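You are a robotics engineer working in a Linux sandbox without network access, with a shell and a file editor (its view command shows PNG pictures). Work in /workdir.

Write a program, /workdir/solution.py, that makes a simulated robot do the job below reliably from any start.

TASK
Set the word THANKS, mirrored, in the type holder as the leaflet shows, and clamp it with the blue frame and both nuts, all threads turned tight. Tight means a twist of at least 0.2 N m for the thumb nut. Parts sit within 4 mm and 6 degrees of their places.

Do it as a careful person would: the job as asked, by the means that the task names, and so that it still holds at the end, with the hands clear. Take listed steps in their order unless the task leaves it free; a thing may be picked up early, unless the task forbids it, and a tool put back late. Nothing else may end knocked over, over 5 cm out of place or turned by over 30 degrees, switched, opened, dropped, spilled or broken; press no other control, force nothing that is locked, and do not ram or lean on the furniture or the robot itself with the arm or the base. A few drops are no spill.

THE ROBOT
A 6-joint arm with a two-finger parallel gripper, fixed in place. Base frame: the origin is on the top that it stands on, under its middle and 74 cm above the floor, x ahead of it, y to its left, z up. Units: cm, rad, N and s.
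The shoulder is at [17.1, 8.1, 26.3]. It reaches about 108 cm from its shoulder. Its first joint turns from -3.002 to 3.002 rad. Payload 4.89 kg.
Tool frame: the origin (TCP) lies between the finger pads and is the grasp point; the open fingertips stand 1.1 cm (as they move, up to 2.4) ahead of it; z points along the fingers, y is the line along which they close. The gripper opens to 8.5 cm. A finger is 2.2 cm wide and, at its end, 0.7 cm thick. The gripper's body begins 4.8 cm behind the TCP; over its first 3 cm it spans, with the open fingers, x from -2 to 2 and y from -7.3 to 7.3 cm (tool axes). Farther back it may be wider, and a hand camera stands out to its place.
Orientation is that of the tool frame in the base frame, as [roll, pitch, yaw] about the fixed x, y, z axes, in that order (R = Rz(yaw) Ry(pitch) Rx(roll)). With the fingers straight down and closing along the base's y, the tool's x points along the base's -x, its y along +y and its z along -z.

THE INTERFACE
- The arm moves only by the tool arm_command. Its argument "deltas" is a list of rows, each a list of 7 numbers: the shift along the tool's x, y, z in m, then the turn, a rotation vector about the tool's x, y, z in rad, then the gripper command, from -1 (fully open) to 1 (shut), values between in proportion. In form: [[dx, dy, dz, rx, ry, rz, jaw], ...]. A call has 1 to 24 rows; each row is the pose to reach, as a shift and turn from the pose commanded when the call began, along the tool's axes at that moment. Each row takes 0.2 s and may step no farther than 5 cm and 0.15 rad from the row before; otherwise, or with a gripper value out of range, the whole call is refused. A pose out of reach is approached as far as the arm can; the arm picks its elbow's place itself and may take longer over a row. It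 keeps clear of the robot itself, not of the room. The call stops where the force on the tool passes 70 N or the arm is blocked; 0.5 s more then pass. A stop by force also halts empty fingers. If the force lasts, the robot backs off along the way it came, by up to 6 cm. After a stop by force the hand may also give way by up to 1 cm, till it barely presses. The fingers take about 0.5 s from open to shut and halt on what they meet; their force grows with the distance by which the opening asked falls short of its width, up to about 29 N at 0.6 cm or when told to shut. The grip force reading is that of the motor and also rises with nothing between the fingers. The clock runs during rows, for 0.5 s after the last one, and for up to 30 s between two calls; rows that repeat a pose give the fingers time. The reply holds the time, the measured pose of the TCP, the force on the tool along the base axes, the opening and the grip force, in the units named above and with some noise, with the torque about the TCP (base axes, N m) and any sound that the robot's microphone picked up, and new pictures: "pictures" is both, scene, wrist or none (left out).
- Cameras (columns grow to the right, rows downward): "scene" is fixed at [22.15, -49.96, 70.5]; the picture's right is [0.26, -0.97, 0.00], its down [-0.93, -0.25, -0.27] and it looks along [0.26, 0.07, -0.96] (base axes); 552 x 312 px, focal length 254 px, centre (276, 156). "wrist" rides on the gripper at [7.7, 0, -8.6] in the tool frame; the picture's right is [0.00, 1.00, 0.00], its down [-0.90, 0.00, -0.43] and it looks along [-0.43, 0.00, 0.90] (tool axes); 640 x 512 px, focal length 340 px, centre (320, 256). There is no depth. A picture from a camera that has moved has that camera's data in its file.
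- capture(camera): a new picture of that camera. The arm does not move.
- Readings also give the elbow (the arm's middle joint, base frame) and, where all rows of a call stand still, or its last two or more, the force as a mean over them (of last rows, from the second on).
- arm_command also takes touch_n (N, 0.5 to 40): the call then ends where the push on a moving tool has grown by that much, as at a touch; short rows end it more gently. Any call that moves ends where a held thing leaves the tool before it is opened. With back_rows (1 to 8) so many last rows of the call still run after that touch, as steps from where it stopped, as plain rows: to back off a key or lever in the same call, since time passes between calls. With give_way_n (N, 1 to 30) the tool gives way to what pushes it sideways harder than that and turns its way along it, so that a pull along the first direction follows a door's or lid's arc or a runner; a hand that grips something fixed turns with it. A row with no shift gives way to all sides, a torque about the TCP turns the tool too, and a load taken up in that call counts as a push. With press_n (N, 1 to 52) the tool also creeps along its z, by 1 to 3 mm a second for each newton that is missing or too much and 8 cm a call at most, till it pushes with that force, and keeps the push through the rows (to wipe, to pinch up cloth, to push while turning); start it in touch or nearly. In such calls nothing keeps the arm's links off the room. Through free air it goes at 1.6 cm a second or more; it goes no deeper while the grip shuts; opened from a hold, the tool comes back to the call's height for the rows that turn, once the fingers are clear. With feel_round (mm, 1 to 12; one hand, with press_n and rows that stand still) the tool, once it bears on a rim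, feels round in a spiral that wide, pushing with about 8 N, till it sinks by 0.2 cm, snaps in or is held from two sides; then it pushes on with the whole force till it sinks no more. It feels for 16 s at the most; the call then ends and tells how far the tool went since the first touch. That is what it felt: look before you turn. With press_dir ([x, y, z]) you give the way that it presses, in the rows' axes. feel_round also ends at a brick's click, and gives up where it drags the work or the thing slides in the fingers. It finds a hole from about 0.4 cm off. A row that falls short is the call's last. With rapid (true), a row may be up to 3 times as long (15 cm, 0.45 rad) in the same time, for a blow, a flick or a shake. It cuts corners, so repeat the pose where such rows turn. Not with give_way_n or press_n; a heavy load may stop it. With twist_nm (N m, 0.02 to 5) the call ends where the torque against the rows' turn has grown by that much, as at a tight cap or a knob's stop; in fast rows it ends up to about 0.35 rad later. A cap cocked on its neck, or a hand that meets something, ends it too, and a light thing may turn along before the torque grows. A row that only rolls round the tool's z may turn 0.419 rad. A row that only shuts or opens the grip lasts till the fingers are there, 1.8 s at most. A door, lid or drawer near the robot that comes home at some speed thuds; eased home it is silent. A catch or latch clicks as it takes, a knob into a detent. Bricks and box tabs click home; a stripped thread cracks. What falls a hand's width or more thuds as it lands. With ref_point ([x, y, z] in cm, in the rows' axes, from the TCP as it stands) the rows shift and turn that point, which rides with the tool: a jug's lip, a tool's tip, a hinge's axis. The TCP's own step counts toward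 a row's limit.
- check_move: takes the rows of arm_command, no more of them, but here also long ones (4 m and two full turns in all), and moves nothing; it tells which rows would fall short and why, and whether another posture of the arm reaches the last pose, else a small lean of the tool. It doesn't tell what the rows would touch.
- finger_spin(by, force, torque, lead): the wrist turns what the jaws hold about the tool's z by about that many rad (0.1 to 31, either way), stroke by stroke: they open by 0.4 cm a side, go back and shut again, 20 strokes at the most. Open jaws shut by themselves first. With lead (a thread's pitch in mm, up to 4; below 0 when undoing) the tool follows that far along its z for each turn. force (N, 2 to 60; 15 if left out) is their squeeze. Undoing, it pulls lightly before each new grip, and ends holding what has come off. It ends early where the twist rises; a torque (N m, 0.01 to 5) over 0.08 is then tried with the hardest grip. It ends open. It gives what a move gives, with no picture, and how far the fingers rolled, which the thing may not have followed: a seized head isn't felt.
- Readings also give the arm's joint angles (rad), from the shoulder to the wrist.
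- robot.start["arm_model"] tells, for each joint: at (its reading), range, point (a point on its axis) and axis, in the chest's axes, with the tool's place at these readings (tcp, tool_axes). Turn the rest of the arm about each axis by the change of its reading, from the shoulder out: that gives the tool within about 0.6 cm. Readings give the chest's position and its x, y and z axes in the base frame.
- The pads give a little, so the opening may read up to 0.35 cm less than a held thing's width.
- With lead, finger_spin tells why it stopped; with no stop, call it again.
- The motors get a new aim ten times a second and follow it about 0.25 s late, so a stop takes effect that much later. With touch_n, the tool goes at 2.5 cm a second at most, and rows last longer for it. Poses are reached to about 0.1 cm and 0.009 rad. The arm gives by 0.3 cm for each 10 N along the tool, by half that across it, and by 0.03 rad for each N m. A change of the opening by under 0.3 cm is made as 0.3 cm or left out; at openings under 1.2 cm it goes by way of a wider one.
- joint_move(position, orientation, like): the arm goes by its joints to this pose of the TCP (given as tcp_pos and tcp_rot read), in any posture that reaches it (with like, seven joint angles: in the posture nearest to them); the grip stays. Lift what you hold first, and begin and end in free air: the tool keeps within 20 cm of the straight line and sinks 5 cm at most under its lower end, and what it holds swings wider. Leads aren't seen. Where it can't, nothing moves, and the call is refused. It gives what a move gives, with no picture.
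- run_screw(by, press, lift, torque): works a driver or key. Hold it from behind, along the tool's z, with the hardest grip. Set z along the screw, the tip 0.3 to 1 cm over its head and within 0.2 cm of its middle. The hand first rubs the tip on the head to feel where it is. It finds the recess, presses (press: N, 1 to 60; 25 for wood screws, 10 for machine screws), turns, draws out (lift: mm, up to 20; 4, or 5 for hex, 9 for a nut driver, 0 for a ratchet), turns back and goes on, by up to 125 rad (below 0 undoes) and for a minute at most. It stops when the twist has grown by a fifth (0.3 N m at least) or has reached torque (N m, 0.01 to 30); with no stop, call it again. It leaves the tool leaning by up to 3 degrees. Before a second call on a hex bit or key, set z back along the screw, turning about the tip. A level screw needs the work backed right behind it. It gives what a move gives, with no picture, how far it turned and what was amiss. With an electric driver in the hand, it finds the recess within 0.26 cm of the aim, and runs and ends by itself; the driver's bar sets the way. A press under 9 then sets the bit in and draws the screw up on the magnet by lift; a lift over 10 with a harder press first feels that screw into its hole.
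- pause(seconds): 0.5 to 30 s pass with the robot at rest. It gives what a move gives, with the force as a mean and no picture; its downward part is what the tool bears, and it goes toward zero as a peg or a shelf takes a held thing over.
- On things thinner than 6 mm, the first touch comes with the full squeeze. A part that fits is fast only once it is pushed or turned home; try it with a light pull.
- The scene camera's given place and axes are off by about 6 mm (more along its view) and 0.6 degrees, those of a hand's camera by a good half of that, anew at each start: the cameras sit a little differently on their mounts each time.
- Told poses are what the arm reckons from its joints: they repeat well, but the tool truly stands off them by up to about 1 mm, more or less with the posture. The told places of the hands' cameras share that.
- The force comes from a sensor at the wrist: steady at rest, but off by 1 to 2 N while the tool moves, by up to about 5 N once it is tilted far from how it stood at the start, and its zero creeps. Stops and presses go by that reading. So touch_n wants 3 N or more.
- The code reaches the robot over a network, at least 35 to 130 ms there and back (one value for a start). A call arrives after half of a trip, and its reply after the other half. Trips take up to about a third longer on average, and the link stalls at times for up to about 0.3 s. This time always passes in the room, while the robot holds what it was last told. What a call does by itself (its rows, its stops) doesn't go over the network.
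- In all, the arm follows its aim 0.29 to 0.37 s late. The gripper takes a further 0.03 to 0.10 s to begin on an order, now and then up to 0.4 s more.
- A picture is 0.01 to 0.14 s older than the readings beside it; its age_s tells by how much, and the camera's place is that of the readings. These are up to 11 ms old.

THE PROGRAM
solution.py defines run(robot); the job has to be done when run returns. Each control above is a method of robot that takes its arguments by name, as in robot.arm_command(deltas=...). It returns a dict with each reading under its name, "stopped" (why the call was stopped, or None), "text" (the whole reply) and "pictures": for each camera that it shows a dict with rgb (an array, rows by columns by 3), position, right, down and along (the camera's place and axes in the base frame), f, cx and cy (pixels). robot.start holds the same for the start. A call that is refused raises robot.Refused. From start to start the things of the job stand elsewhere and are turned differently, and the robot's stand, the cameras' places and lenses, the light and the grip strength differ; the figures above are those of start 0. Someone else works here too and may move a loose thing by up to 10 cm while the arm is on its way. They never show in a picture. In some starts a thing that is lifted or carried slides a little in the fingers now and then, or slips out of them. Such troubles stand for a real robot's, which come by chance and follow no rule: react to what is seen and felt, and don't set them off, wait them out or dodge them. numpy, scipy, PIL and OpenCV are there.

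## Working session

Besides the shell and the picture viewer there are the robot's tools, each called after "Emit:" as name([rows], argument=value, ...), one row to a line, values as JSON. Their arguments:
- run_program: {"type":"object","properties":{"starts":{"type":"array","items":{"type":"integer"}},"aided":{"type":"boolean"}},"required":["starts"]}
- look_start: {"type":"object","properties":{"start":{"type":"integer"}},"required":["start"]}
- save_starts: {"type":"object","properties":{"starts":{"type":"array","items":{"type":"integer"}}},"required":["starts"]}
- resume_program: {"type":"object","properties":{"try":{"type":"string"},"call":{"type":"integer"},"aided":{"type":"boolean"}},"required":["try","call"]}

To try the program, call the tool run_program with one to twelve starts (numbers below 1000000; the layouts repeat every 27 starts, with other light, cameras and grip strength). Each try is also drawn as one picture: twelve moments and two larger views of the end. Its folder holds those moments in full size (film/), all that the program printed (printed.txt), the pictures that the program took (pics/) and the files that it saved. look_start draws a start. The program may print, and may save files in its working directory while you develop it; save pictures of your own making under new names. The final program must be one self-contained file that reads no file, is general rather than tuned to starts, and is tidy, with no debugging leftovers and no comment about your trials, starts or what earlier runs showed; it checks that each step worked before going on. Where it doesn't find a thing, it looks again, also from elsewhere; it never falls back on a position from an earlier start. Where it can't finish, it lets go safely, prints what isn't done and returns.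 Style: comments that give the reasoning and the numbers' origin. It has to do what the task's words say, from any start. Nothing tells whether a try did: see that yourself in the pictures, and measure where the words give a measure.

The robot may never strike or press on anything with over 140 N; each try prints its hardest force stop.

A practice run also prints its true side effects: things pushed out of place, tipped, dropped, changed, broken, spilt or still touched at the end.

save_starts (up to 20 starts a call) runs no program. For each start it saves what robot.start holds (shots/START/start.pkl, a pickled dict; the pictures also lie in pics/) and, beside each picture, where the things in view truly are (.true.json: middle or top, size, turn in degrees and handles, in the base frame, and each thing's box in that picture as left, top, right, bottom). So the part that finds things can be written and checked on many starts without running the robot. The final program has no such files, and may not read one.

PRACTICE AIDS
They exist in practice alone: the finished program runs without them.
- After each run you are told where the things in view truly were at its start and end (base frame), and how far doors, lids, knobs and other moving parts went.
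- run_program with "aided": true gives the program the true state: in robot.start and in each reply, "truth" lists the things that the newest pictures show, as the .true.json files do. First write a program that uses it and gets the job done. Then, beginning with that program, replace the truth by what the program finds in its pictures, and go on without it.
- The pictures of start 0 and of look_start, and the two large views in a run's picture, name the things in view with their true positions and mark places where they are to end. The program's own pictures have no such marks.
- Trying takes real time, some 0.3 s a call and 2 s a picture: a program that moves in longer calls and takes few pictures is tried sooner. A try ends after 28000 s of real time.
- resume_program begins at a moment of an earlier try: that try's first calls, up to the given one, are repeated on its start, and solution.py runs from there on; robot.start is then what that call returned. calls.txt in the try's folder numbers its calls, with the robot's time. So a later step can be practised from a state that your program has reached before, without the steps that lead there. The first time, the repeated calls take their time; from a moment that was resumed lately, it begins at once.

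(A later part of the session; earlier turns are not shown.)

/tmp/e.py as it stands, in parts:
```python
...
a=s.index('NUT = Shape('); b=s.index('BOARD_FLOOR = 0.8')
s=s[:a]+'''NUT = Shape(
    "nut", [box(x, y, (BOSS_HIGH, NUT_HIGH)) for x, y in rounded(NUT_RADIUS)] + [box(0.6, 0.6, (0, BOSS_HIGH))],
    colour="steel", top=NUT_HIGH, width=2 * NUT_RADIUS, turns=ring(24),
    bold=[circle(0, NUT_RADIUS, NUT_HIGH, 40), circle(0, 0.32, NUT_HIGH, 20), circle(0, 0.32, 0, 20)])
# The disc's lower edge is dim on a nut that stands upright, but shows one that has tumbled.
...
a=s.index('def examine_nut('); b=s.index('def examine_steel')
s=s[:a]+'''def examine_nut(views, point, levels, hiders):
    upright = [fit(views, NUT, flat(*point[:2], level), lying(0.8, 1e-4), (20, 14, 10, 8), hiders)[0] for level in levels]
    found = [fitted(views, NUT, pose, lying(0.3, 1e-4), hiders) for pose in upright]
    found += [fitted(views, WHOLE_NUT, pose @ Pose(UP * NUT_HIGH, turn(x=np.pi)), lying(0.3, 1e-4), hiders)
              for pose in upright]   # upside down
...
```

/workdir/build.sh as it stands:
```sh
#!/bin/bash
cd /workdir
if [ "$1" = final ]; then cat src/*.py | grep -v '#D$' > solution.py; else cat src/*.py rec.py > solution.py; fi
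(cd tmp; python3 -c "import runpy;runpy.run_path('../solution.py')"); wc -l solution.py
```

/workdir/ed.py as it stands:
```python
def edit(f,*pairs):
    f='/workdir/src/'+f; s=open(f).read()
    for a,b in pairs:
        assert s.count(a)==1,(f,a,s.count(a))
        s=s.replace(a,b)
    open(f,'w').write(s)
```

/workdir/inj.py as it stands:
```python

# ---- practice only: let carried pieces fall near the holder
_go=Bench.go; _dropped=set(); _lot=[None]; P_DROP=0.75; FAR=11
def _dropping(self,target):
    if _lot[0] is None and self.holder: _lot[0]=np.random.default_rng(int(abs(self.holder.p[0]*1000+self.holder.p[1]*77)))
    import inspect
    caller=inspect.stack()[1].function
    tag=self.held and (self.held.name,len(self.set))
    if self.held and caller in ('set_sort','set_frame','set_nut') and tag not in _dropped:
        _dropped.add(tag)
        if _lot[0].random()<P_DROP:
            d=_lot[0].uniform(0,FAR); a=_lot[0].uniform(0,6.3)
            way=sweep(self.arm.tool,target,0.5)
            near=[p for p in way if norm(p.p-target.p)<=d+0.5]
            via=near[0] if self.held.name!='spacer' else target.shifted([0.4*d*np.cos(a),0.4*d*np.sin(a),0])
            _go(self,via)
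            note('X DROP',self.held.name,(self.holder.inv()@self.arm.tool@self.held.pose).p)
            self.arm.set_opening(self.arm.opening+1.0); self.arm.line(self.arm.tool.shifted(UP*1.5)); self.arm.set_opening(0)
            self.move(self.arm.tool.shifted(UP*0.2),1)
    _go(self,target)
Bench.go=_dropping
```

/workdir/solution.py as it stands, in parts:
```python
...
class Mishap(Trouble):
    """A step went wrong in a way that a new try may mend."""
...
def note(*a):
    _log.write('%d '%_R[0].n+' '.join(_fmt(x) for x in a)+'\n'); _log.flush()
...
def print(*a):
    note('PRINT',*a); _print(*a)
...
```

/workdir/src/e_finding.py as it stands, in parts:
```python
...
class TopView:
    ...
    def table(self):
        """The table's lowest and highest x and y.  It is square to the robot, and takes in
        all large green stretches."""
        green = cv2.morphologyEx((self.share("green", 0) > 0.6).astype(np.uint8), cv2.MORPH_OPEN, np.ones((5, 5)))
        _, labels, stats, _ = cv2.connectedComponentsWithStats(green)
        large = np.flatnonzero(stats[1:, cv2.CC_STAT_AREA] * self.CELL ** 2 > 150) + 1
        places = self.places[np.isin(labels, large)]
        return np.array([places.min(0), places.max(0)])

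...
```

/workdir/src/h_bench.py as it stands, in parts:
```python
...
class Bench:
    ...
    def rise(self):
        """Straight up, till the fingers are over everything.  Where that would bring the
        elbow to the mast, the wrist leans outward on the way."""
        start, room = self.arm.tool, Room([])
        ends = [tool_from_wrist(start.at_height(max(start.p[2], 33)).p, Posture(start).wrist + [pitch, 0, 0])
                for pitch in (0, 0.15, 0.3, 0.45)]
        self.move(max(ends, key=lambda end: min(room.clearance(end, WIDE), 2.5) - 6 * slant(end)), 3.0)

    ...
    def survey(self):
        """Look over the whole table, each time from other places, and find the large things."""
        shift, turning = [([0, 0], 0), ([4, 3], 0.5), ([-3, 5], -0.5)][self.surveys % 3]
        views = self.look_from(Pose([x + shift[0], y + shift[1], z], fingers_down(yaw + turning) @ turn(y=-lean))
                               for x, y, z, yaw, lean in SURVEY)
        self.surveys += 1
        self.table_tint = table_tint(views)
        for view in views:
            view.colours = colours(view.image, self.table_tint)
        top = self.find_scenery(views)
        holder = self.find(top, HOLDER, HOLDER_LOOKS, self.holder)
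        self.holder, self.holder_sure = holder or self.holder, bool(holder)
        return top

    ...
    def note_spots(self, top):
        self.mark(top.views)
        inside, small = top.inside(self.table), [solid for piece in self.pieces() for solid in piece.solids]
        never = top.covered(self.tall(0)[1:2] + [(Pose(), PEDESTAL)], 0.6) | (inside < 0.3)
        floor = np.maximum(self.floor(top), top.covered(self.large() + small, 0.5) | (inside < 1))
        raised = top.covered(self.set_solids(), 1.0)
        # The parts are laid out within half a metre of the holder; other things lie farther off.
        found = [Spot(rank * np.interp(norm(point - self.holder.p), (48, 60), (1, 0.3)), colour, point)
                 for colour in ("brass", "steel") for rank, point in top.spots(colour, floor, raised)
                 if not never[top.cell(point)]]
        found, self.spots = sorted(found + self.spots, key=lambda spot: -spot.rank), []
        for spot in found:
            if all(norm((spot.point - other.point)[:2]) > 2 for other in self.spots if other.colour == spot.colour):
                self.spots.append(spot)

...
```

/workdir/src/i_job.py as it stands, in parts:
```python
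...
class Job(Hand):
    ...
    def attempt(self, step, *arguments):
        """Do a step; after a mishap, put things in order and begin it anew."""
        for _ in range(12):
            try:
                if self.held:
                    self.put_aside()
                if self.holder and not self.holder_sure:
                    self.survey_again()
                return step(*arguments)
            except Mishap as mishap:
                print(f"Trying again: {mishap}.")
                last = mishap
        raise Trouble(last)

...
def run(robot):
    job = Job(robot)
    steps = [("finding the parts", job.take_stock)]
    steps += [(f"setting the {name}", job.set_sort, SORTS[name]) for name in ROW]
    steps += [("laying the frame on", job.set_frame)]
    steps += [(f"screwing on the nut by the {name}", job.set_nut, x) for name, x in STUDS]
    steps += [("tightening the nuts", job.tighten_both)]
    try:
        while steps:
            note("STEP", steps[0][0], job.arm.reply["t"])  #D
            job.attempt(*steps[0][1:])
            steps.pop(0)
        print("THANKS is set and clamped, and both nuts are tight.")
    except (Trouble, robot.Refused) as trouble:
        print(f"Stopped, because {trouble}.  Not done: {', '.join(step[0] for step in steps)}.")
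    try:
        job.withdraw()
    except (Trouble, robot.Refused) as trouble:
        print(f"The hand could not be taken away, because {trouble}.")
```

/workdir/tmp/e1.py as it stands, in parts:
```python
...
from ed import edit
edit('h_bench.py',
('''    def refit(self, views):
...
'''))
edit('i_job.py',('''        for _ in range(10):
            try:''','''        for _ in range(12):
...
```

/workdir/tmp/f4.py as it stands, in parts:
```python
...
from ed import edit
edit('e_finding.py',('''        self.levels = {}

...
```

Emit:
run_program(starts=[158,159,160,161,162,163,164,165,166,167,168,179])

```text
start 158: the program ran to its end; ended at 1149 s after 527 calls; force stops 0; side effects: none; picture: runs/034_start158/film.png
truly, at the start (base frame, cm): type holder middle [20.9, -65.8, 1.6], turned 81.0 degrees; brass letter s middle [34.7, -66.4, 1.3], turned 90.0 degrees; brass letter k middle [46.3, -55.2, 1.3], turned -6.0 degrees; brass letter n middle [45.8, -91.1, 1.3], turned -79.0 degrees; brass letter a middle [39.4, -60.6, 1.3], turned 129.0 degrees; brass letter h middle [18.5, -89.5, 1.3], turned -89.0 degrees; brass letter t middle [44.8, -80.2, 1.3], turned 158.0 degrees; steel spacer middle [27.4, -97.7, 1.9], turned -168.0 degrees; clamp frame middle [33.6, -41.7, 1.5], turned 153.0 degrees; thumb nut middle [3.3, -41.0, 0.7], turned -86.0 degrees; thumb nut middle [47.6, -61.1, 0.7], turned 127.0 degrees; frame rest middle [33.6, -41.7, 0.6], turned 153.0 degrees; leaflet middle [-3.4, -72.1, 13.3], turned 88.0 degrees; nesting box lid middle [26.5, -11.0, 0.7], turned 92.0 degrees
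truly, at the end (base frame, cm): type holder middle [20.9, -65.8, 1.6], turned 82.0 degrees; brass letter s middle [25.3, -72.2, 2.0], turned 82.0 degrees; brass letter k middle [25.5, -70.5, 2.0], turned 82.0 degrees; brass letter n middle [25.8, -68.5, 2.0], turned -98.0 degrees; brass letter a middle [26.1, -66.4, 2.0], turned 82.0 degrees; brass letter h middle [26.4, -64.3, 2.0], turned -99.0 degrees; brass letter t middle [26.7, -62.4, 2.0], turned 81.0 degrees; steel spacer middle [27.0, -60.9, 1.8], turned -99.0 degrees; clamp frame middle [26.2, -66.6, 1.7], turned 81.0 degrees; thumb nut middle [27.6, -56.3, 2.6], turned -44.0 degrees; thumb nut middle [24.6, -76.9, 2.6], turned -139.0 degrees; frame rest middle [33.6, -41.7, 0.6], turned 153.0 degrees; brass letter l middle [24.1, -90.5, 2.1], turned 90.0 degrees; brass letter e middle [36.9, -90.5, 2.1], turned 90.0 degrees; type board middle [30.5, -90.5, 0.6], turned 90.0 degrees; leaflet middle [-3.4, -72.1, 13.3], turned 88.0 degrees
THANKS is set and clamped, and both nuts are tight.

start 159: the program ran to its end; ended at 1086 s after 478 calls; force stops 0; side effects: none; picture: runs/034_start159/film.png
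truly, at the start (base frame, cm): type holder middle [29.4, -48.9, 1.6], turned 108.0 degrees; brass letter s middle [52.7, -84.8, 1.3], turned 140.0 degrees; brass letter k middle [42.5, -82.3, 2.1], turned 174.0 degrees; brass letter n middle [50.5, -64.5, 1.3], turned -147.0 degrees; brass letter a middle [43.2, -69.2, 2.1], turned 116.0 degrees; brass letter h middle [44.5, -60.1, 1.3], turned 25.0 degrees; brass letter t middle [47.0, -51.2, 1.3], turned 35.0 degrees; steel spacer middle [21.8, -73.6, 1.1], turned 3.0 degrees; clamp frame middle [33.1, -27.3, 1.5], turned 176.0 degrees; thumb nut middle [37.2, -17.2, 0.7], turned 53.0 degrees; thumb nut middle [41.8, -10.5, 0.7], turned -158.0 degrees; frame rest middle [33.1, -27.3, 0.6], turned 176.0 degrees; leaflet middle [2.3, -51.6, 13.3], turned 81.0 degrees
truly, at the end (base frame, cm): type holder middle [29.4, -48.8, 1.6], turned 108.0 degrees; brass letter s middle [36.2, -52.5, 2.0], turned 108.0 degrees; brass letter k middle [35.7, -50.9, 2.0], turned 108.0 degrees; brass letter n middle [35.0, -49.0, 2.0], turned 108.0 degrees; brass letter a middle [34.3, -47.0, 2.0], turned 108.0 degrees; brass letter h middle [33.7, -45.0, 2.0], turned 108.0 degrees; brass letter t middle [33.1, -43.2, 2.0], turned 108.0 degrees; steel spacer middle [32.6, -41.7, 1.8], turned 108.0 degrees; clamp frame middle [34.5, -47.1, 1.7], turned 108.0 degrees; thumb nut middle [31.1, -37.3, 2.6], turned 166.0 degrees; thumb nut middle [37.7, -57.0, 2.6], turned -125.0 degrees; frame rest middle [33.1, -27.3, 0.6], turned 176.0 degrees; leaflet middle [2.3, -51.6, 13.3], turned 81.0 degrees; brass letter l middle [29.1, -75.5, 2.1], turned 90.0 degrees; brass letter e middle [41.9, -75.5, 2.1], turned 90.0 degrees;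 type board middle [35.5, -75.5, 0.6], turned 90.0 degrees
THANKS is set and clamped, and both nuts are tight.

start 160: the program ran to its end; ended at 1200 s after 520 calls; force stops 0; side effects: none; picture: runs/034_start160/film.png
truly, at the start (base frame, cm): type holder middle [33.2, -49.5, 1.6], turned -2.0 degrees; brass letter s middle [43.9, -66.0, 1.3], turned -76.0 degrees; brass letter k middle [20.9, -68.2, 1.3], turned -86.0 degrees; brass letter n middle [49.5, -65.3, 1.3], turned 18.0 degrees; brass letter a middle [29.7, -71.1, 2.1], turned -105.0 degrees; brass letter h middle [32.7, -91.9, 1.3], turned -40.0 degrees; brass letter t middle [52.8, -87.5, 1.3], turned 9.0 degrees; steel spacer middle [36.4, -63.9, 1.1], turned -44.0 degrees; clamp frame middle [36.5, -29.3, 1.5], turned -159.0 degrees; thumb nut middle [35.8, -17.9, 0.7], turned -26.0 degrees; thumb nut middle [15.4, -35.8, 0.7], turned -126.0 degrees; leaflet middle [2.3, -61.5, 13.3], turned 96.0 degrees; brass letter l middle [29.1, -80.5, 2.1], turned 90.0 degrees; frame rest middle [36.5, -29.3, 0.6], turned -159.0 degrees; type board middle [35.5, -80.5, 0.6], turned 90.0 degrees
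truly, at the end (base frame, cm): type holder middle [33.2, -49.2, 1.6], turned -2.0 degrees; brass letter s middle [27.4, -54.3, 2.0], turned 178.0 degrees; brass letter k middle [29.1, -54.3, 2.0], turned -2.0 degrees; brass letter n middle [31.2, -54.4, 2.0], turned -2.0 degrees; brass letter a middle [33.3, -54.5, 2.0], turned -2.0 degrees; brass letter h middle [35.3, -54.5, 2.0], turned 178.0 degrees; brass letter t middle [37.3, -54.6, 2.0], turned -2.0 degrees; steel spacer middle [38.8, -54.6, 1.8], turned 178.0 degrees; clamp frame middle [33.1, -54.5, 1.7], turned 178.0 degrees; thumb nut middle [43.5, -54.8, 2.6], turned -68.0 degrees; thumb nut middle [22.7, -54.1, 2.6], turned 175.0 degrees; frame rest middle [36.5, -29.3, 0.6], turned -159.0 degrees; brass letter e middle [41.9, -80.5, 2.1], turned 90.0 degrees; brass letter l middle [29.1, -80.5, 2.1], turned 90.0 degrees; type board middle [35.5, -80.5, 0.6], turned 90.0 degrees; leaflet middle [2.3, -61.5, 13.3], turned 96.0 degrees
THANKS is set and clamped, and both nuts are tight.

start 161: the program ran to its end; ended at 1156 s after 506 calls; force stops 0; side effects: none; picture: runs/034_start161/film.png
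truly, at the start (base frame, cm): type holder middle [25.3, -47.3, 1.6], turned -165.0 degrees; brass letter s middle [22.8, -61.6, 1.3], turned 67.0 degrees; brass letter k middle [45.7, -80.9, 1.3], turned -107.0 degrees; brass letter n middle [43.3, -54.3, 1.3], turned -55.0 degrees; brass letter a middle [43.4, -62.3, 1.3], turned 100.0 degrees; brass letter h middle [22.2, -87.6, 1.3], turned -36.0 degrees; brass letter t middle [15.6, -77.3, 1.3], turned 176.0 degrees; steel spacer middle [12.9, -72.2, 1.1], turned 169.0 degrees; clamp frame middle [20.1, -26.4, 1.5], turned 148.0 degrees; thumb nut middle [46.4, -16.6, 0.7], turned 176.0 degrees; thumb nut middle [41.3, -30.5, 0.7], turned 138.0 degrees; leaflet middle [-4.2, -48.6, 13.3], turned 91.0 degrees; frame rest middle [20.1, -26.4, 0.6], turned 148.0 degrees; brass letter l middle [24.1, -75.5, 2.1], turned 90.0 degrees
truly, at the end (base frame, cm): type holder middle [25.3, -46.9, 1.6], turned -166.0 degrees; brass letter s middle [29.5, -40.4, 2.0], turned -166.0 degrees; brass letter k middle [27.8, -40.9, 2.0], turned -166.0 degrees; brass letter n middle [25.8, -41.4, 2.0], turned 14.0 degrees; brass letter a middle [23.8, -41.9, 2.0], turned -166.0 degrees; brass letter h middle [21.8, -42.4, 2.0], turned 14.0 degrees; brass letter t middle [19.9, -42.9, 2.0], turned -166.0 degrees; steel spacer middle [18.3, -43.3, 1.8], turned -166.0 degrees; clamp frame middle [23.9, -41.8, 1.7], turned 14.0 degrees; thumb nut middle [34.0, -39.3, 2.6], turned -80.0 degrees; thumb nut middle [13.9, -44.4, 2.6], turned -40.0 degrees; frame rest middle [20.1, -26.4, 0.6], turned 148.0 degrees; leaflet middle [-4.2, -48.6, 13.3], turned 91.0 degrees; brass letter l middle [24.1, -75.5, 2.1], turned 90.0 degrees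; type board middle [30.5, -75.5, 0.6], turned 90.0 degrees; brass letter e middle [36.9, -75.5, 2.1], turned 90.0 degrees
THANKS is set and clamped, and both nuts are tight.

start 162: the program ran to its end; ended at 1484 s after 656 calls; force stops 0; side effects: none; picture: runs/034_start162/film.png
truly, at the start (base frame, cm): type holder middle [26.6, -53.4, 1.6], turned 2.0 degrees; brass letter s middle [36.6, -87.8, 2.1], turned 123.0 degrees; brass letter k middle [45.0, -65.2, 1.3], turned 54.0 degrees; brass letter n middle [30.7, -72.2, 2.1], turned -7.0 degrees; brass letter a middle [46.2, -89.1, 1.3], turned 59.0 degrees; brass letter h middle [22.5, -67.4, 1.3], turned -72.0 degrees; brass letter t middle [25.1, -76.3, 2.1], turned 27.0 degrees; steel spacer middle [15.1, -66.8, 1.1], turned -110.0 degrees; clamp frame middle [29.3, -36.4, 1.5], turned 170.0 degrees; thumb nut middle [38.1, -25.2, 0.7], turned -1.0 degrees; thumb nut middle [47.0, -45.9, 0.7], turned 129.0 degrees; leaflet middle [0.0, -57.9, 13.3], turned 96.0 degrees; frame rest middle [29.3, -36.4, 0.6], turned 170.0 degrees; brass letter l middle [24.1, -80.5, 2.1], turned 90.0 degrees
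truly, at the end (base frame, cm): type holder middle [26.6, -53.1, 1.6], turned 2.0 degrees; brass letter s middle [21.1, -58.6, 2.0], turned 2.0 degrees; brass letter k middle [22.8, -58.5, 2.0], turned 2.0 degrees; brass letter n middle [24.9, -58.5, 2.0], turned -178.0 degrees; brass letter a middle [27.0, -58.4, 2.0], turned 2.0 degrees; brass letter h middle [29.0, -58.3, 2.0], turned -178.0 degrees; brass letter t middle [31.0, -58.2, 2.0], turned 2.0 degrees; steel spacer middle [32.5, -58.2, 1.8], turned 2.0 degrees; clamp frame middle [26.8, -58.4, 1.7], turned 2.0 degrees; thumb nut middle [16.4, -58.7, 2.6], turned -78.0 degrees; thumb nut middle [37.2, -58.0, 2.6], turned -70.0 degrees; frame rest middle [29.3, -36.4, 0.6], turned 170.0 degrees; brass letter e middle [36.9, -80.5, 2.1], turned 90.0 degrees; brass letter l middle [24.1, -80.5, 2.1], turned 90.0 degrees; type board middle [30.5, -80.5, 0.6], turned 90.0 degrees; leaflet middle [0.0, -57.9, 13.3], turned 96.0 degrees
Trying again: the frame slipped out of the fingers.
Trying again: the frame slipped out of the fingers.
Trying again: the frame could not be gripped.
Trying again: the nut slipped out of the fingers.
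THANKS is set and clamped, and both nuts are tight.

start 163: the program ran to its end; ended at 1172 s after 531 calls; force stops 0; side effects: none; picture: runs/034_start163/film.png
truly, at the start (base frame, cm): type holder middle [22.5, -60.9, 1.6], turned 87.0 degrees; clamp frame middle [35.9, -38.4, 1.5], turned -180.0 degrees; thumb nut middle [47.6, -29.7, 0.7], turned -107.0 degrees; nesting box lid middle [34.0, 8.5, 0.7], turned 94.0 degrees; nesting box lid middle [26.5, -6.0, 0.7], turned 92.0 degrees; nesting box middle [26.0, 10.5, 1.2], turned 95.0 degrees; frame rest middle [35.9, -38.4, 0.6], turned -180.0 degrees
truly, at the end (base frame, cm): type holder middle [22.5, -60.8, 1.6], turned 88.0 degrees; brass letter s middle [27.5, -66.7, 2.0], turned 87.0 degrees; brass letter k middle [27.6, -65.0, 2.0], turned 87.0 degrees; brass letter n middle [27.7, -62.9, 2.0], turned 87.0 degrees; brass letter a middle [27.8, -60.8, 2.0], turned 88.0 degrees; brass letter h middle [27.8, -58.8, 2.0], turned -92.0 degrees; brass letter t middle [27.9, -56.8, 2.0], turned 88.0 degrees; steel spacer middle [28.0, -55.3, 1.8], turned 88.0 degrees; clamp frame middle [27.8, -61.0, 1.7], turned -93.0 degrees; thumb nut middle [28.1, -50.6, 2.6], turned 129.0 degrees; thumb nut middle [27.3, -71.4, 2.6], turned 175.0 degrees; frame rest middle [35.9, -38.4, 0.6], turned -180.0 degrees; brass letter e middle [36.9, -85.5, 2.1], turned 90.0 degrees; brass letter l middle [24.1, -85.5, 2.1], turned 90.0 degrees; type board middle [30.5, -85.5, 0.6], turned 90.0 degrees; leaflet middle [-2.4, -53.9, 13.3], turned 101.0 degrees
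THANKS is set and clamped, and both nuts are tight.

start 164: the program ran to its end; ended at 1827 s after 781 calls; force stops 0; side effects: none; picture: runs/034_start164/film.png
truly, at the start (base frame, cm): type holder middle [29.3, -63.8, 1.6], turned -101.0 degrees; brass letter s middle [46.0, -70.8, 1.3], turned 51.0 degrees; brass letter k middle [17.6, -92.1, 1.3], turned 93.0 degrees; brass letter n middle [45.8, -84.8, 1.3], turned -149.0 degrees; brass letter a middle [12.5, -84.3, 1.3], turned 21.0 degrees; brass letter h middle [32.1, -92.6, 2.1], turned -28.0 degrees; brass letter t middle [6.4, -82.4, 1.3], turned 0.0 degrees; steel spacer middle [38.5, -85.5, 1.9], turned 152.0 degrees; clamp frame middle [35.9, -44.7, 1.5], turned 179.0 degrees; thumb nut middle [32.1, -37.6, 0.7], turned -61.0 degrees; thumb nut middle [35.5, -26.2, 0.7], turned -113.0 degrees; leaflet middle [-0.2, -58.0, 13.3], turned 91.0 degrees; frame rest middle [35.9, -44.7, 0.6], turned 179.0 degrees
truly, at the end (base frame, cm): type holder middle [29.3, -63.7, 1.6], turned -101.0 degrees; brass letter s middle [25.3, -57.0, 2.0], turned 78.0 degrees; brass letter k middle [24.9, -58.7, 2.0], turned -102.0 degrees; brass letter n middle [24.5, -60.8, 2.0], turned -102.0 degrees; brass letter a middle [24.1, -62.8, 2.0], turned -102.0 degrees; brass letter h middle [23.7, -64.8, 2.0], turned 78.0 degrees; brass letter t middle [23.3, -66.7, 2.0], turned -102.0 degrees; steel spacer middle [23.0, -68.3, 1.8], turned -102.0 degrees; clamp frame middle [24.1, -62.6, 1.7], turned 78.0 degrees; thumb nut middle [26.2, -52.4, 2.6], turned 81.0 degrees; thumb nut middle [22.1, -72.8, 2.6], turned 161.0 degrees; frame rest middle [35.9, -44.7, 0.6], turned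 179.0 degrees; leaflet middle [-0.2, -58.0, 13.3], turned 91.0 degrees; brass letter l middle [27.3, -91.2, 2.1], turned 94.0 degrees; type board middle [33.7, -90.8, 0.6], turned 94.0 degrees; brass letter e middle [40.0, -90.3, 2.1], turned 94.0 degrees
Trying again: the K slipped out of the fingers.
Trying again: the letter slipped out of the fingers.
Trying again: the fingers stand out beside the T.
Trying again: the nut slipped out of the fingers.
Trying again: the nut slipped out of the fingers.
THANKS is set and clamped, and both nuts are tight.

start 165: the program ran to its end; ended at 1458 s after 660 calls; force stops 0; side effects: none; picture: runs/034_start165/film.png
truly, at the start (base frame, cm): type holder middle [22.5, -54.2, 1.6], turned -61.0 degrees; brass letter s middle [41.5, -70.1, 1.3], turned 143.0 degrees; brass letter k middle [42.4, -79.6, 1.3], turned -77.0 degrees; brass letter n middle [42.8, -85.9, 1.3], turned -85.0 degrees; brass letter a middle [39.5, -65.4, 1.3], turned -67.0 degrees; brass letter h middle [11.1, -89.2, 1.3], turned -73.0 degrees; brass letter t middle [11.2, -84.5, 1.3], turned 91.0 degrees; steel spacer middle [26.3, -93.3, 1.1], turned -5.0 degrees; clamp frame middle [28.5, -31.6, 1.5], turned -162.0 degrees; thumb nut middle [25.1, -11.8, 0.7], turned 28.0 degrees; thumb nut middle [41.2, -43.8, 0.7], turned -131.0 degrees; frame rest middle [28.5, -31.6, 0.6], turned -162.0 degrees; nesting box lid middle [21.5, -1.0, 0.7], turned 92.0 degrees
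truly, at the end (base frame, cm): type holder middle [22.7, -54.1, 1.6], turned -61.0 degrees; brass letter s middle [15.3, -51.7, 2.0], turned 119.0 degrees; brass letter k middle [16.2, -53.3, 2.0], turned -61.0 degrees; brass letter n middle [17.2, -55.0, 2.0], turned 119.0 degrees; brass letter a middle [18.2, -56.9, 2.0], turned -61.0 degrees; brass letter h middle [19.2, -58.7, 2.0], turned 119.0 degrees; brass letter t middle [20.1, -60.4, 2.0], turned -61.0 degrees; steel spacer middle [20.8, -61.7, 1.8], turned 119.0 degrees; clamp frame middle [18.1, -56.7, 1.7], turned 118.0 degrees; thumb nut middle [23.1, -65.8, 2.6], turned 42.0 degrees; thumb nut middle [13.0, -47.6, 2.6], turned 152.0 degrees; leaflet middle [-3.3, -65.4, 13.3], turned 93.0 degrees; brass letter l middle [19.1, -80.5, 2.1], turned 90.0 degrees; frame rest middle [28.5, -31.6, 0.6], turned -162.0 degrees; type board middle [25.5, -80.5, 0.6], turned 90.0 degrees; brass letter e middle [31.9, -80.5, 2.1], turned 90.0 degrees
Trying again: the T slipped out of the fingers.
Trying again: the spacer has shifted in the fingers.
THANKS is set and clamped, and both nuts are tight.

start 166: the program ran to its end; ended at 1245 s after 564 calls; force stops 0; side effects: none; picture: runs/034_start166/film.png
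truly, at the start (base frame, cm): type holder middle [35.8, -55.3, 1.6], turned 174.0 degrees; brass letter s middle [47.6, -84.8, 1.3], turned 16.0 degrees; brass letter k middle [5.2, -80.9, 1.3], turned 72.0 degrees; brass letter n middle [10.6, -56.1, 1.3], turned -86.0 degrees; brass letter a middle [18.6, -47.6, 1.3], turned 161.0 degrees; brass letter h middle [14.8, -72.6, 1.3], turned 19.0 degrees; brass letter t middle [31.3, -79.1, 2.1], turned 52.0 degrees; steel spacer middle [18.5, -93.0, 1.1], turned 114.0 degrees; clamp frame middle [24.0, -34.5, 1.5], turned -170.0 degrees; thumb nut middle [43.5, -25.5, 0.7], turned -1.0 degrees; thumb nut middle [40.5, -37.1, 0.7], turned 4.0 degrees; frame rest middle [24.0, -34.5, 0.6], turned -170.0 degrees; nesting box lid middle [26.5, -1.0, 0.7], turned 92.0 degrees
truly, at the end (base frame, cm): type holder middle [35.8, -55.1, 1.6], turned 175.0 degrees; brass letter s middle [41.9, -50.4, 2.0], turned -6.0 degrees; brass letter k middle [40.1, -50.2, 2.0], turned 174.0 degrees; brass letter n middle [38.1, -50.0, 2.0], turned 174.0 degrees; brass letter a middle [36.0, -49.9, 2.0], turned 174.0 degrees; brass letter h middle [34.0, -49.6, 2.0], turned -6.0 degrees; brass letter t middle [32.0, -49.4, 2.0], turned 174.0 degrees; steel spacer middle [30.5, -49.3, 1.8], turned -6.0 degrees; clamp frame middle [36.2, -49.8, 1.7], turned -6.0 degrees; thumb nut middle [25.9, -48.9, 2.6], turned -109.0 degrees; thumb nut middle [46.6, -50.9, 2.6], turned 35.0 degrees; frame rest middle [24.0, -34.5, 0.6], turned -170.0 degrees; brass letter e middle [37.5, -77.6, 2.1], turned 89.0 degrees; type board middle [31.1, -77.6, 0.6], turned 89.0 degrees; brass letter l middle [24.7, -77.5, 2.1], turned 89.0 degrees
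THANKS is set and clamped, and both nuts are tight.

start 167: the program ran to its end; ended at 1504 s after 665 calls; force stops 0; side effects: none; picture: runs/034_start167/film.png
truly, at the start (base frame, cm): type holder middle [24.5, -58.2, 1.6], turned 93.0 degrees; brass letter s middle [21.6, -93.6, 2.1], turned -1.0 degrees; brass letter k middle [28.9, -95.9, 1.0], turned -76.0 degrees; brass letter n middle [16.5, -89.4, 2.1], turned 125.0 degrees; brass letter a middle [40.3, -66.0, 1.3], turned -124.0 degrees; brass letter h middle [40.3, -84.5, 1.3], turned 127.0 degrees; brass letter t middle [37.8, -50.3, 1.3], turned -178.0 degrees; clamp frame middle [27.4, -34.0, 1.5], turned 159.0 degrees; thumb nut middle [48.0, -26.7, 0.7], turned 20.0 degrees; thumb nut middle [36.0, -24.5, 0.7], turned 159.0 degrees; nesting box lid middle [26.5, -6.0, 0.7], turned 92.0 degrees; frame rest middle [27.4, -34.0, 0.6], turned 159.0 degrees; nesting box lid middle [34.0, 8.5, 0.7], turned 94.0 degrees
truly, at the end (base frame, cm): type holder middle [24.5, -58.2, 1.6], turned 93.0 degrees; brass letter s middle [30.1, -63.6, 2.0], turned -87.0 degrees; brass letter k middle [30.0, -61.8, 2.0], turned 93.0 degrees; brass letter n middle [29.8, -59.8, 2.0], turned -87.0 degrees; brass letter a middle [29.7, -57.7, 2.0], turned 93.0 degrees; brass letter h middle [29.6, -55.6, 2.0], turned 93.0 degrees; brass letter t middle [29.5, -53.7, 2.0], turned 93.0 degrees; steel spacer middle [29.4, -52.2, 1.8], turned -87.0 degrees; clamp frame middle [29.8, -57.9, 1.7], turned 93.0 degrees; thumb nut middle [29.1, -47.5, 2.6], turned 92.0 degrees; thumb nut middle [30.4, -68.3, 2.6], turned -161.0 degrees; frame rest middle [27.4, -34.0, 0.6], turned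 159.0 degrees; brass letter e middle [29.9, -84.0, 2.1], turned 94.0 degrees; leaflet middle [-4.1, -48.6, 13.3], turned 92.0 degrees; type board middle [23.6, -84.5, 0.6], turned 94.0 degrees; brass letter l middle [17.2, -84.9, 2.1], turned 94.0 degrees
Trying again: the N slipped out of the fingers.
Trying again: the A could not be gripped.
Trying again: the frame slipped out of the fingers.
THANKS is set and clamped, and both nuts are tight.

start 168: the program ran to its end; ended at 1097 s after 464 calls; force stops 0; side effects: none; picture: runs/034_start168/film.png
truly, at the start (base frame, cm): type holder middle [23.2, -54.5, 1.6], turned 105.0 degrees; brass letter s middle [47.7, -69.3, 1.3], turned 98.0 degrees; brass letter k middle [26.6, -84.4, 2.1], turned -21.0 degrees; brass letter n middle [44.5, -80.5, 1.3], turned -170.0 degrees; brass letter a middle [10.2, -83.6, 1.3], turned -48.0 degrees; brass letter h middle [14.1, -77.9, 1.3], turned -94.0 degrees; brass letter t middle [18.1, -85.8, 1.3], turned 125.0 degrees; steel spacer middle [39.8, -61.9, 1.1], turned -91.0 degrees; clamp frame middle [21.2, -34.6, 1.5], turned -179.0 degrees; thumb nut middle [37.8, -32.9, 0.7], turned 89.0 degrees; thumb nut middle [30.5, -19.5, 0.7], turned -85.0 degrees; frame rest middle [21.2, -34.6, 0.6], turned -179.0 degrees; nesting box lid middle [26.5, -1.0, 0.7], turned 92.0 degrees
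truly, at the end (base frame, cm): type holder middle [23.3, -54.4, 1.6], turned 104.0 degrees; brass letter s middle [29.8, -58.6, 2.0], turned 104.0 degrees; brass letter k middle [29.3, -56.9, 2.0], turned 104.0 degrees; brass letter n middle [28.9, -54.9, 2.0], turned -76.0 degrees; brass letter a middle [28.3, -52.9, 2.0], turned 104.0 degrees; brass letter h middle [27.8, -50.9, 2.0], turned -76.0 degrees; brass letter t middle [27.3, -49.0, 2.0], turned 104.0 degrees; steel spacer middle [26.9, -47.5, 1.8], turned -75.0 degrees; clamp frame middle [28.4, -53.1, 1.7], turned -76.0 degrees; thumb nut middle [31.0, -63.2, 2.6], turned 109.0 degrees; thumb nut middle [25.7, -43.0, 2.6], turned -6.0 degrees; frame rest middle [21.2, -34.6, 0.6], turned -179.0 degrees; leaflet middle [-4.2, -46.3, 13.3], turned 87.0 degrees; brass letter l middle [24.1, -80.5, 2.1], turned 90.0 degrees; type board middle [30.5, -80.5, 0.6], turned 90.0 degrees; brass letter e middle [36.9, -80.5, 2.1], turned 90.0 degrees
THANKS is set and clamped, and both nuts are tight.

start 179: the program ran to its end; ended at 1360 s after 592 calls; force stops 0; side effects: none; picture: runs/034_start179/film.png
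truly, at the start (base frame, cm): type holder middle [18.0, -53.2, 1.6], turned -87.0 degrees; brass letter s middle [12.9, -75.8, 1.3], turned -46.0 degrees; brass letter k middle [30.2, -44.4, 1.3], turned -94.0 degrees; brass letter n middle [41.9, -88.4, 1.3], turned 85.0 degrees; brass letter a middle [18.3, -89.5, 2.1], turned -78.0 degrees; brass letter h middle [43.1, -78.8, 1.3], turned 33.0 degrees; brass letter t middle [34.1, -67.1, 1.3], turned 151.0 degrees; steel spacer middle [2.6, -86.3, 1.1], turned -43.0 degrees; clamp frame middle [29.8, -31.0, 1.5], turned 164.0 degrees; thumb nut middle [19.3, -19.3, 0.7], turned 0.0 degrees; thumb nut middle [30.5, -51.0, 0.7], turned -94.0 degrees; leaflet middle [-5.6, -46.0, 13.3], turned 100.0 degrees; brass letter l middle [19.1, -80.5, 2.1], turned 90.0 degrees
truly, at the end (base frame, cm): type holder middle [18.1, -53.2, 1.6], turned -88.0 degrees; brass letter s middle [12.6, -47.8, 2.0], turned 92.0 degrees; brass letter k middle [12.7, -49.5, 2.0], turned -88.0 degrees; brass letter n middle [12.8, -51.6, 2.0], turned -88.0 degrees; brass letter a middle [12.9, -53.7, 2.0], turned -88.0 degrees; brass letter h middle [12.9, -55.7, 2.0], turned 92.0 degrees; brass letter t middle [13.1, -57.7, 2.0], turned -88.0 degrees; steel spacer middle [13.1, -59.2, 1.8], turned 92.0 degrees; clamp frame middle [12.8, -53.5, 1.7], turned -88.0 degrees; thumb nut middle [13.3, -63.8, 2.6], turned -93.0 degrees; thumb nut middle [12.5, -43.0, 2.6], turned 43.0 degrees; leaflet middle [-5.6, -46.0, 13.3], turned 100.0 degrees; frame rest middle [29.8, -31.0, 0.6], turned 164.0 degrees; brass letter l middle [19.1, -80.5, 2.1], turned 90.0 degrees; type board middle [25.5, -80.5, 0.6], turned 90.0 degrees; brass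 letter e middle [31.9, -80.5, 2.1], turned 90.0 degrees
THANKS is set and clamped, and both nuts are tight.
```

```bash
cd /workdir && for r in 033_start150 033_start156 034_start162 034_start164 034_start165 034_start167; do echo "== $r"; grep -B7 -A5 "PRINT Trying again: .*\(gripped\|stand out\|shifted\)" runs/$r/notes.txt | cut -c1-170; done; grep -h "twist \[" runs/034*/notes.txt
```

```text
== 033_start150
299 left H 0.88 [-0.00 -0.00 0.00 0.00 0.00 0.14]
299 STEP setting the T 527.6
299 plan T@(20.5,-83.4,0.80 y-89 t0) m0.80 slant 0 2.2 3.9000000000000004 None
302 hover T 0.96 0.77 [0.00 0.00 -0.00 -0.00 -0.00 -0.33]
309 gripped False 2.18 2.2
314 held T 0.91 [0.15 -0.02 -0.01 -0.11 -1.33 0.06]
314   in hand [-0.01 0.02 0.00] -0.15
314 PRINT Trying again: the fingers stand out beside the T.
319 put down [-0.01 -0.03 -0.00 -0.21 -0.17 -0.07]
326 examined brass 2.0 T@(41.6,-48.4,-0.00 y90 t0) m0.85
326 plan T@(41.6,-48.4,-0.00 y90 t0) m0.85 slant 0 2.2 3.9000000000000004 None
329 hover T 0.87 0.78 [0.01 0.03 -0.00 0.00 0.00 0.62]
336 gripped False 2.18 2.2
== 033_start156
32 examined brass 0.74 E@(36.8,-80.5,0.80 y91 t0) m0.78
36 examined brass 0.69 L@(24.0,-80.5,0.80 y90 t0) m0.76
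40 examined brass 0.6 H@(27.3,-71.7,0.80 y83 t0) m0.76
44 examined brass 0.52 S@(47.8,-73.5,-0.00 y122 t0) m0.83
44 plan S@(47.8,-73.5,-0.00 y122 t0) m0.83 slant 0 2.2 3.9000000000000004 None
47 hover S 0.94 0.8 [0.05 0.00 -0.00 -0.00 0.00 0.04]
54 gripped False 0.0 2.2
56 PRINT Trying again: the S could not be gripped.
67 examined brass 0.61 S@(44.1,-81.2,-0.00 y-58 t0) m0.73
67 plan S@(44.1,-81.2,-0.00 y-58 t0) m0.73 slant 0 2.2 3.9000000000000004 None
70 hover S 0.95 0.81 [0.00 0.01 -0.00 -0.00 0.00 1.76]
77 gripped False 2.2 2.2
78 STOPPED stopped in row 5: the held thing left the tool; the commanded pose is now the measured one [43.82, -80.77, 7.15] 0.0
== 034_start162
435 gripped False 4.0 4.0
437 STOPPED stopped in row 22: the held thing left the tool; the commanded pose is now the measured one [28.87, -56.8, 7.18] 0.0
439 PRINT Trying again: the frame slipped out of the fingers.
446 examined blue 0.08 frame@(26.3,-55.4,2.44 y18 t21) m0.81
446 plan frame@(26.3,-55.4,2.44 y18 t21) m0.81 slant 21 4.0 5.7 None
449 hover frame 0.81 0.79 [-0.04 0.00 0.01 -0.02 -0.03 -0.10]
456 gripped False 0.0 4.0
458 PRINT Trying again: the frame could not be gripped.
465 examined blue 0.08 frame@(26.6,-55.1,1.58 y3 t2) m0.82
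465 plan frame@(26.6,-55.1,1.58 y3 t2) m0.82 slant 2 0.86 2.56 (29.3,-36.4,1.20 y170 t0)
468 hover frame 0.89 0.86 [0.06 0.02 -0.00 -0.00 0.00 0.08]
475 gripped False 0.84 0.86
481 put down [0.04 -0.03 0.06 -0.18 0.03 0.06]
== 034_start164
464 put down [-0.03 -0.01 -0.00 0.05 -0.11 0.09]
471 examined brass 2.0 T@(32.0,-71.9,-0.00 y-90 t0) m0.81
471 plan T@(32.0,-71.9,-0.00 y-90 t0) m0.81 slant 0 2.2 3.9000000000000004 None
474 hover T 0.97 0.8 [-0.02 -0.01 -0.00 -0.00 -0.00 -0.05]
481 gripped False 2.21 2.2
485 held T 0.92 [0.14 0.01 -0.19 0.23 -0.28 -0.47]
485   in hand [-0.02 -0.08 0.01] -0.2
485 PRINT Trying again: the fingers stand out beside the T.
490 put down [0.04 0.05 0.27 0.09 -0.23 -0.42]
497 examined brass 2.0 T@(32.0,-72.1,-0.00 y-136 t0) m0.79
497 plan T@(32.0,-72.1,-0.00 y-136 t0) m0.79 slant 0 2.2 3.9000000000000004 None
501 hover T 0.98 0.85 [0.05 0.01 -0.00 -0.00 0.00 0.78]
508 gripped False 2.21 2.2
== 034_start165
396 gripped False 1.21 1.2
401 put down [0.04 -0.03 0.02 -0.11 -0.23 -0.08]
414 examined steel 2.0 spacer@(22.5,-45.3,-0.00 y-1 t0) m0.69
414 plan spacer@(22.5,-45.3,-0.00 y-1 t0) m0.69 slant 0 2.2 3.9000000000000004 None
417 hover spacer 0.66 0.66 [-0.00 -0.01 -0.00 -0.00 -0.00 1.57]
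424 gripped False 2.2 2.2
427 spacer [-5.68 -7.02]
427 PRINT Trying again: the spacer has shifted in the fingers.
434 put down [-0.03 -0.03 0.37 0.06 -0.00 0.10]
447 examined steel 2.0 spacer@(30.4,-59.6,-0.00 y90 t0) m0.70
447 plan spacer@(30.4,-59.6,-0.00 y90 t0) m0.70 slant 0 2.2 3.9000000000000004 None
450 hover spacer 0.76 0.76 [-0.01 0.01 -0.00 -0.00 0.00 -0.51]
457 gripped False 2.2 2.2
== 034_start167
306 closed up [0.01 0.04 -0.03] [0.3, 0.3, 0.3]
309 holder 0.82 [-0.01 -0.01 -0.05]
309 left N 0.94 [-0.00 0.02 -0.00 0.00 0.00 -0.01]
309 STEP setting the A 615.3
309 plan A@(40.3,-66.0,-0.00 y-124 t0) m0.81 slant 0 2.2 3.9000000000000004 None
312 hover A 0.94 0.77 [0.02 -0.01 -0.00 -0.00 0.00 0.36]
319 gripped False 0.0 2.2
321 PRINT Trying again: the A could not be gripped.
332 examined brass 0.35 A@(49.1,-63.6,-0.00 y-121 t0) m0.86
332 plan A@(49.1,-63.6,-0.00 y-121 t0) m0.86 slant 0 2.2 3.9000000000000004 None
335 hover A 0.95 0.8 [0.02 0.01 -0.00 -0.00 0.00 0.15]
342 gripped False 2.21 2.2
346 held A 0.96 [-0.07 0.03 -0.13 0.55 -0.08 -0.18]
504 twist [0.23 0.31] 40.7
522 twist [0.11 0.15 0.21 0.23 0.27 0.38 0.00] 40.5
457 twist [0.14 0.29] 34.7
473 twist [0.14 0.18 0.22 0.28] 34.7
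498 twist [0.24 0.19 0.28] 25.6
515 twist [0.14 0.15 0.18 0.22 0.28] 25.7
482 twist [0.23 0.19 0.44] 41.9
501 twist [0.10 0.16 0.12 0.21 0.30] 41.9
633 twist [0.24 0.23 0.24 0.02 0.11 0.21 0.00] 24.8
651 twist [0.15 0.06 0.21 0.25 0.23 0.17 0.00] 24.8
509 twist [0.22 0.21 0.44] 37.5
526 twist [0.10 0.12 0.12 0.23 0.35] 37.9
758 twist [0.22 0.42] 41.1
776 twist [0.12 0.16 0.21 0.26 0.32] 40.7
637 twist [0.18 0.31] 28.5
655 twist [0.16 0.17 0.12 0.25 0.24 0.29 0.00] 28.9
541 twist [0.19 0.31] 36.9
559 twist [0.11 0.13 0.19 0.23 0.25 0.30 0.00] 36.6
625 twist [0.16 0.40] 43.8
643 twist [0.04 0.04 0.06 0.09 0.11 0.15 0.00] 43.6
660 twist [0.21 0.24 0.31] 43.4
444 twist [0.21 0.29] 27.6
459 twist [0.19 0.23 0.29] 27.9
571 twist [0.13 0.28 0.42] 42.7
587 twist [0.13 0.15 0.24 0.29] 43.0
```

```bash
cd /workdir && cat > tmp/e2.py <<'E'
import sys; sys.path.insert(0,'/workdir')
from ed import edit
edit('e_finding.py',
('''        places = self.places[np.isin(labels, large)]
''','''        if not len(large):
            raise Mishap("the table is not seen")
        places = self.places[np.isin(labels, large)]
'''))
edit('h_bench.py',
('''        self.surveys += 1
''','''        self.surveys += 1
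        if len(views) < 3:
            self.rise()
            raise Mishap("there is no clear way to look over the table")
'''),
('''        # The parts are laid out within half a metre of the holder; other things lie farther off.
''','''        # The job's parts are likelier near the holder than among the other things at the table's far end.
'''))
edit('i_job.py',
('''if self.holder and not self.holder_sure:''','''if self.frame_rest and not self.holder_sure:'''),
('''    except (Trouble, robot.Refused) as trouble:
        print(f"Stopped, because {trouble}.  Not done: {', '.join(step[0] for step in steps)}.")
''','''    except Exception as trouble:   # whatever the cause, the hand still has to let go safely
        note("CRASH", __import__("traceback").format_exc())  #D
        print(f"Stopped: {trouble}.  Not done: {', '.join(step[0] for step in steps)}.")
'''),
('''could not be taken away, because {trouble}.''','''could not be taken away: {trouble}.'''))
E
python3 tmp/e2.py && ./build.sh final && awk 'length>120{print FILENAME": "FNR}' solution.py; python3 -m pyflakes solution.py 2>&1 | head; python3 - <<'E'
import ast,re,collections
s=open('/workdir/solution.py').read(); t=ast.parse(s)
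words=collections.Counter(re.findall(r'[A-Za-z_]\w*',s))
defs=set()
for n in ast.walk(t):
    if isinstance(n,(ast.FunctionDef,ast.ClassDef)): defs.add(n.name)
    if isinstance(n,ast.Name) and isinstance(n.ctx,ast.Store): defs.add(n.id)
    if isinstance(n,ast.Attribute) and isinstance(n.ctx,ast.Store): defs.add(n.attr)
    if isinstance(n,ast.arg): defs.add(n.arg)
print('once:',[d for d in defs if words[d]<2])
for f in ast.walk(t):
    if isinstance(f,ast.FunctionDef):
        st={n.id for n in ast.walk(f) if isinstance(n,ast.Name) and isinstance(n.ctx,ast.Store)}|{a.arg for a in f.args.args}
        ld={n.id for n in ast.walk(f) if isinstance(n,ast.Name) and isinstance(n.ctx,ast.Load)}
        u=st-ld-{'_','self'}
        if u: print(f.name,u)
loads={n.attr for n in ast.walk(t) if isinstance(n,ast.Attribute) and isinstance(n.ctx,ast.Load)}
print('attrs never read:',{n.attr for n in ast.walk(t) if isinstance(n,ast.Attribute) and isinstance(n.ctx,ast.Store)}-loads)
E
grep -n -i "trial\|debug\|earlier\|note(\|open(\|pickle\|truth" solution.py
```

```text
2015 solution.py
python3.13: No module named pyflakes
once: ['__matmul__']
attrs never read: set()
```

```bash
cd /workdir && cp solution.py final_candidate1.py && (cat src/*.py; sed 's/P_DROP=0.75; FAR=11/P_DROP=0.35; FAR=8/' inj.py; cat rec.py) > solution.py && (cd tmp; python3 -c "import runpy;runpy.run_path('../solution.py')")
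```

```text
(no output)
```

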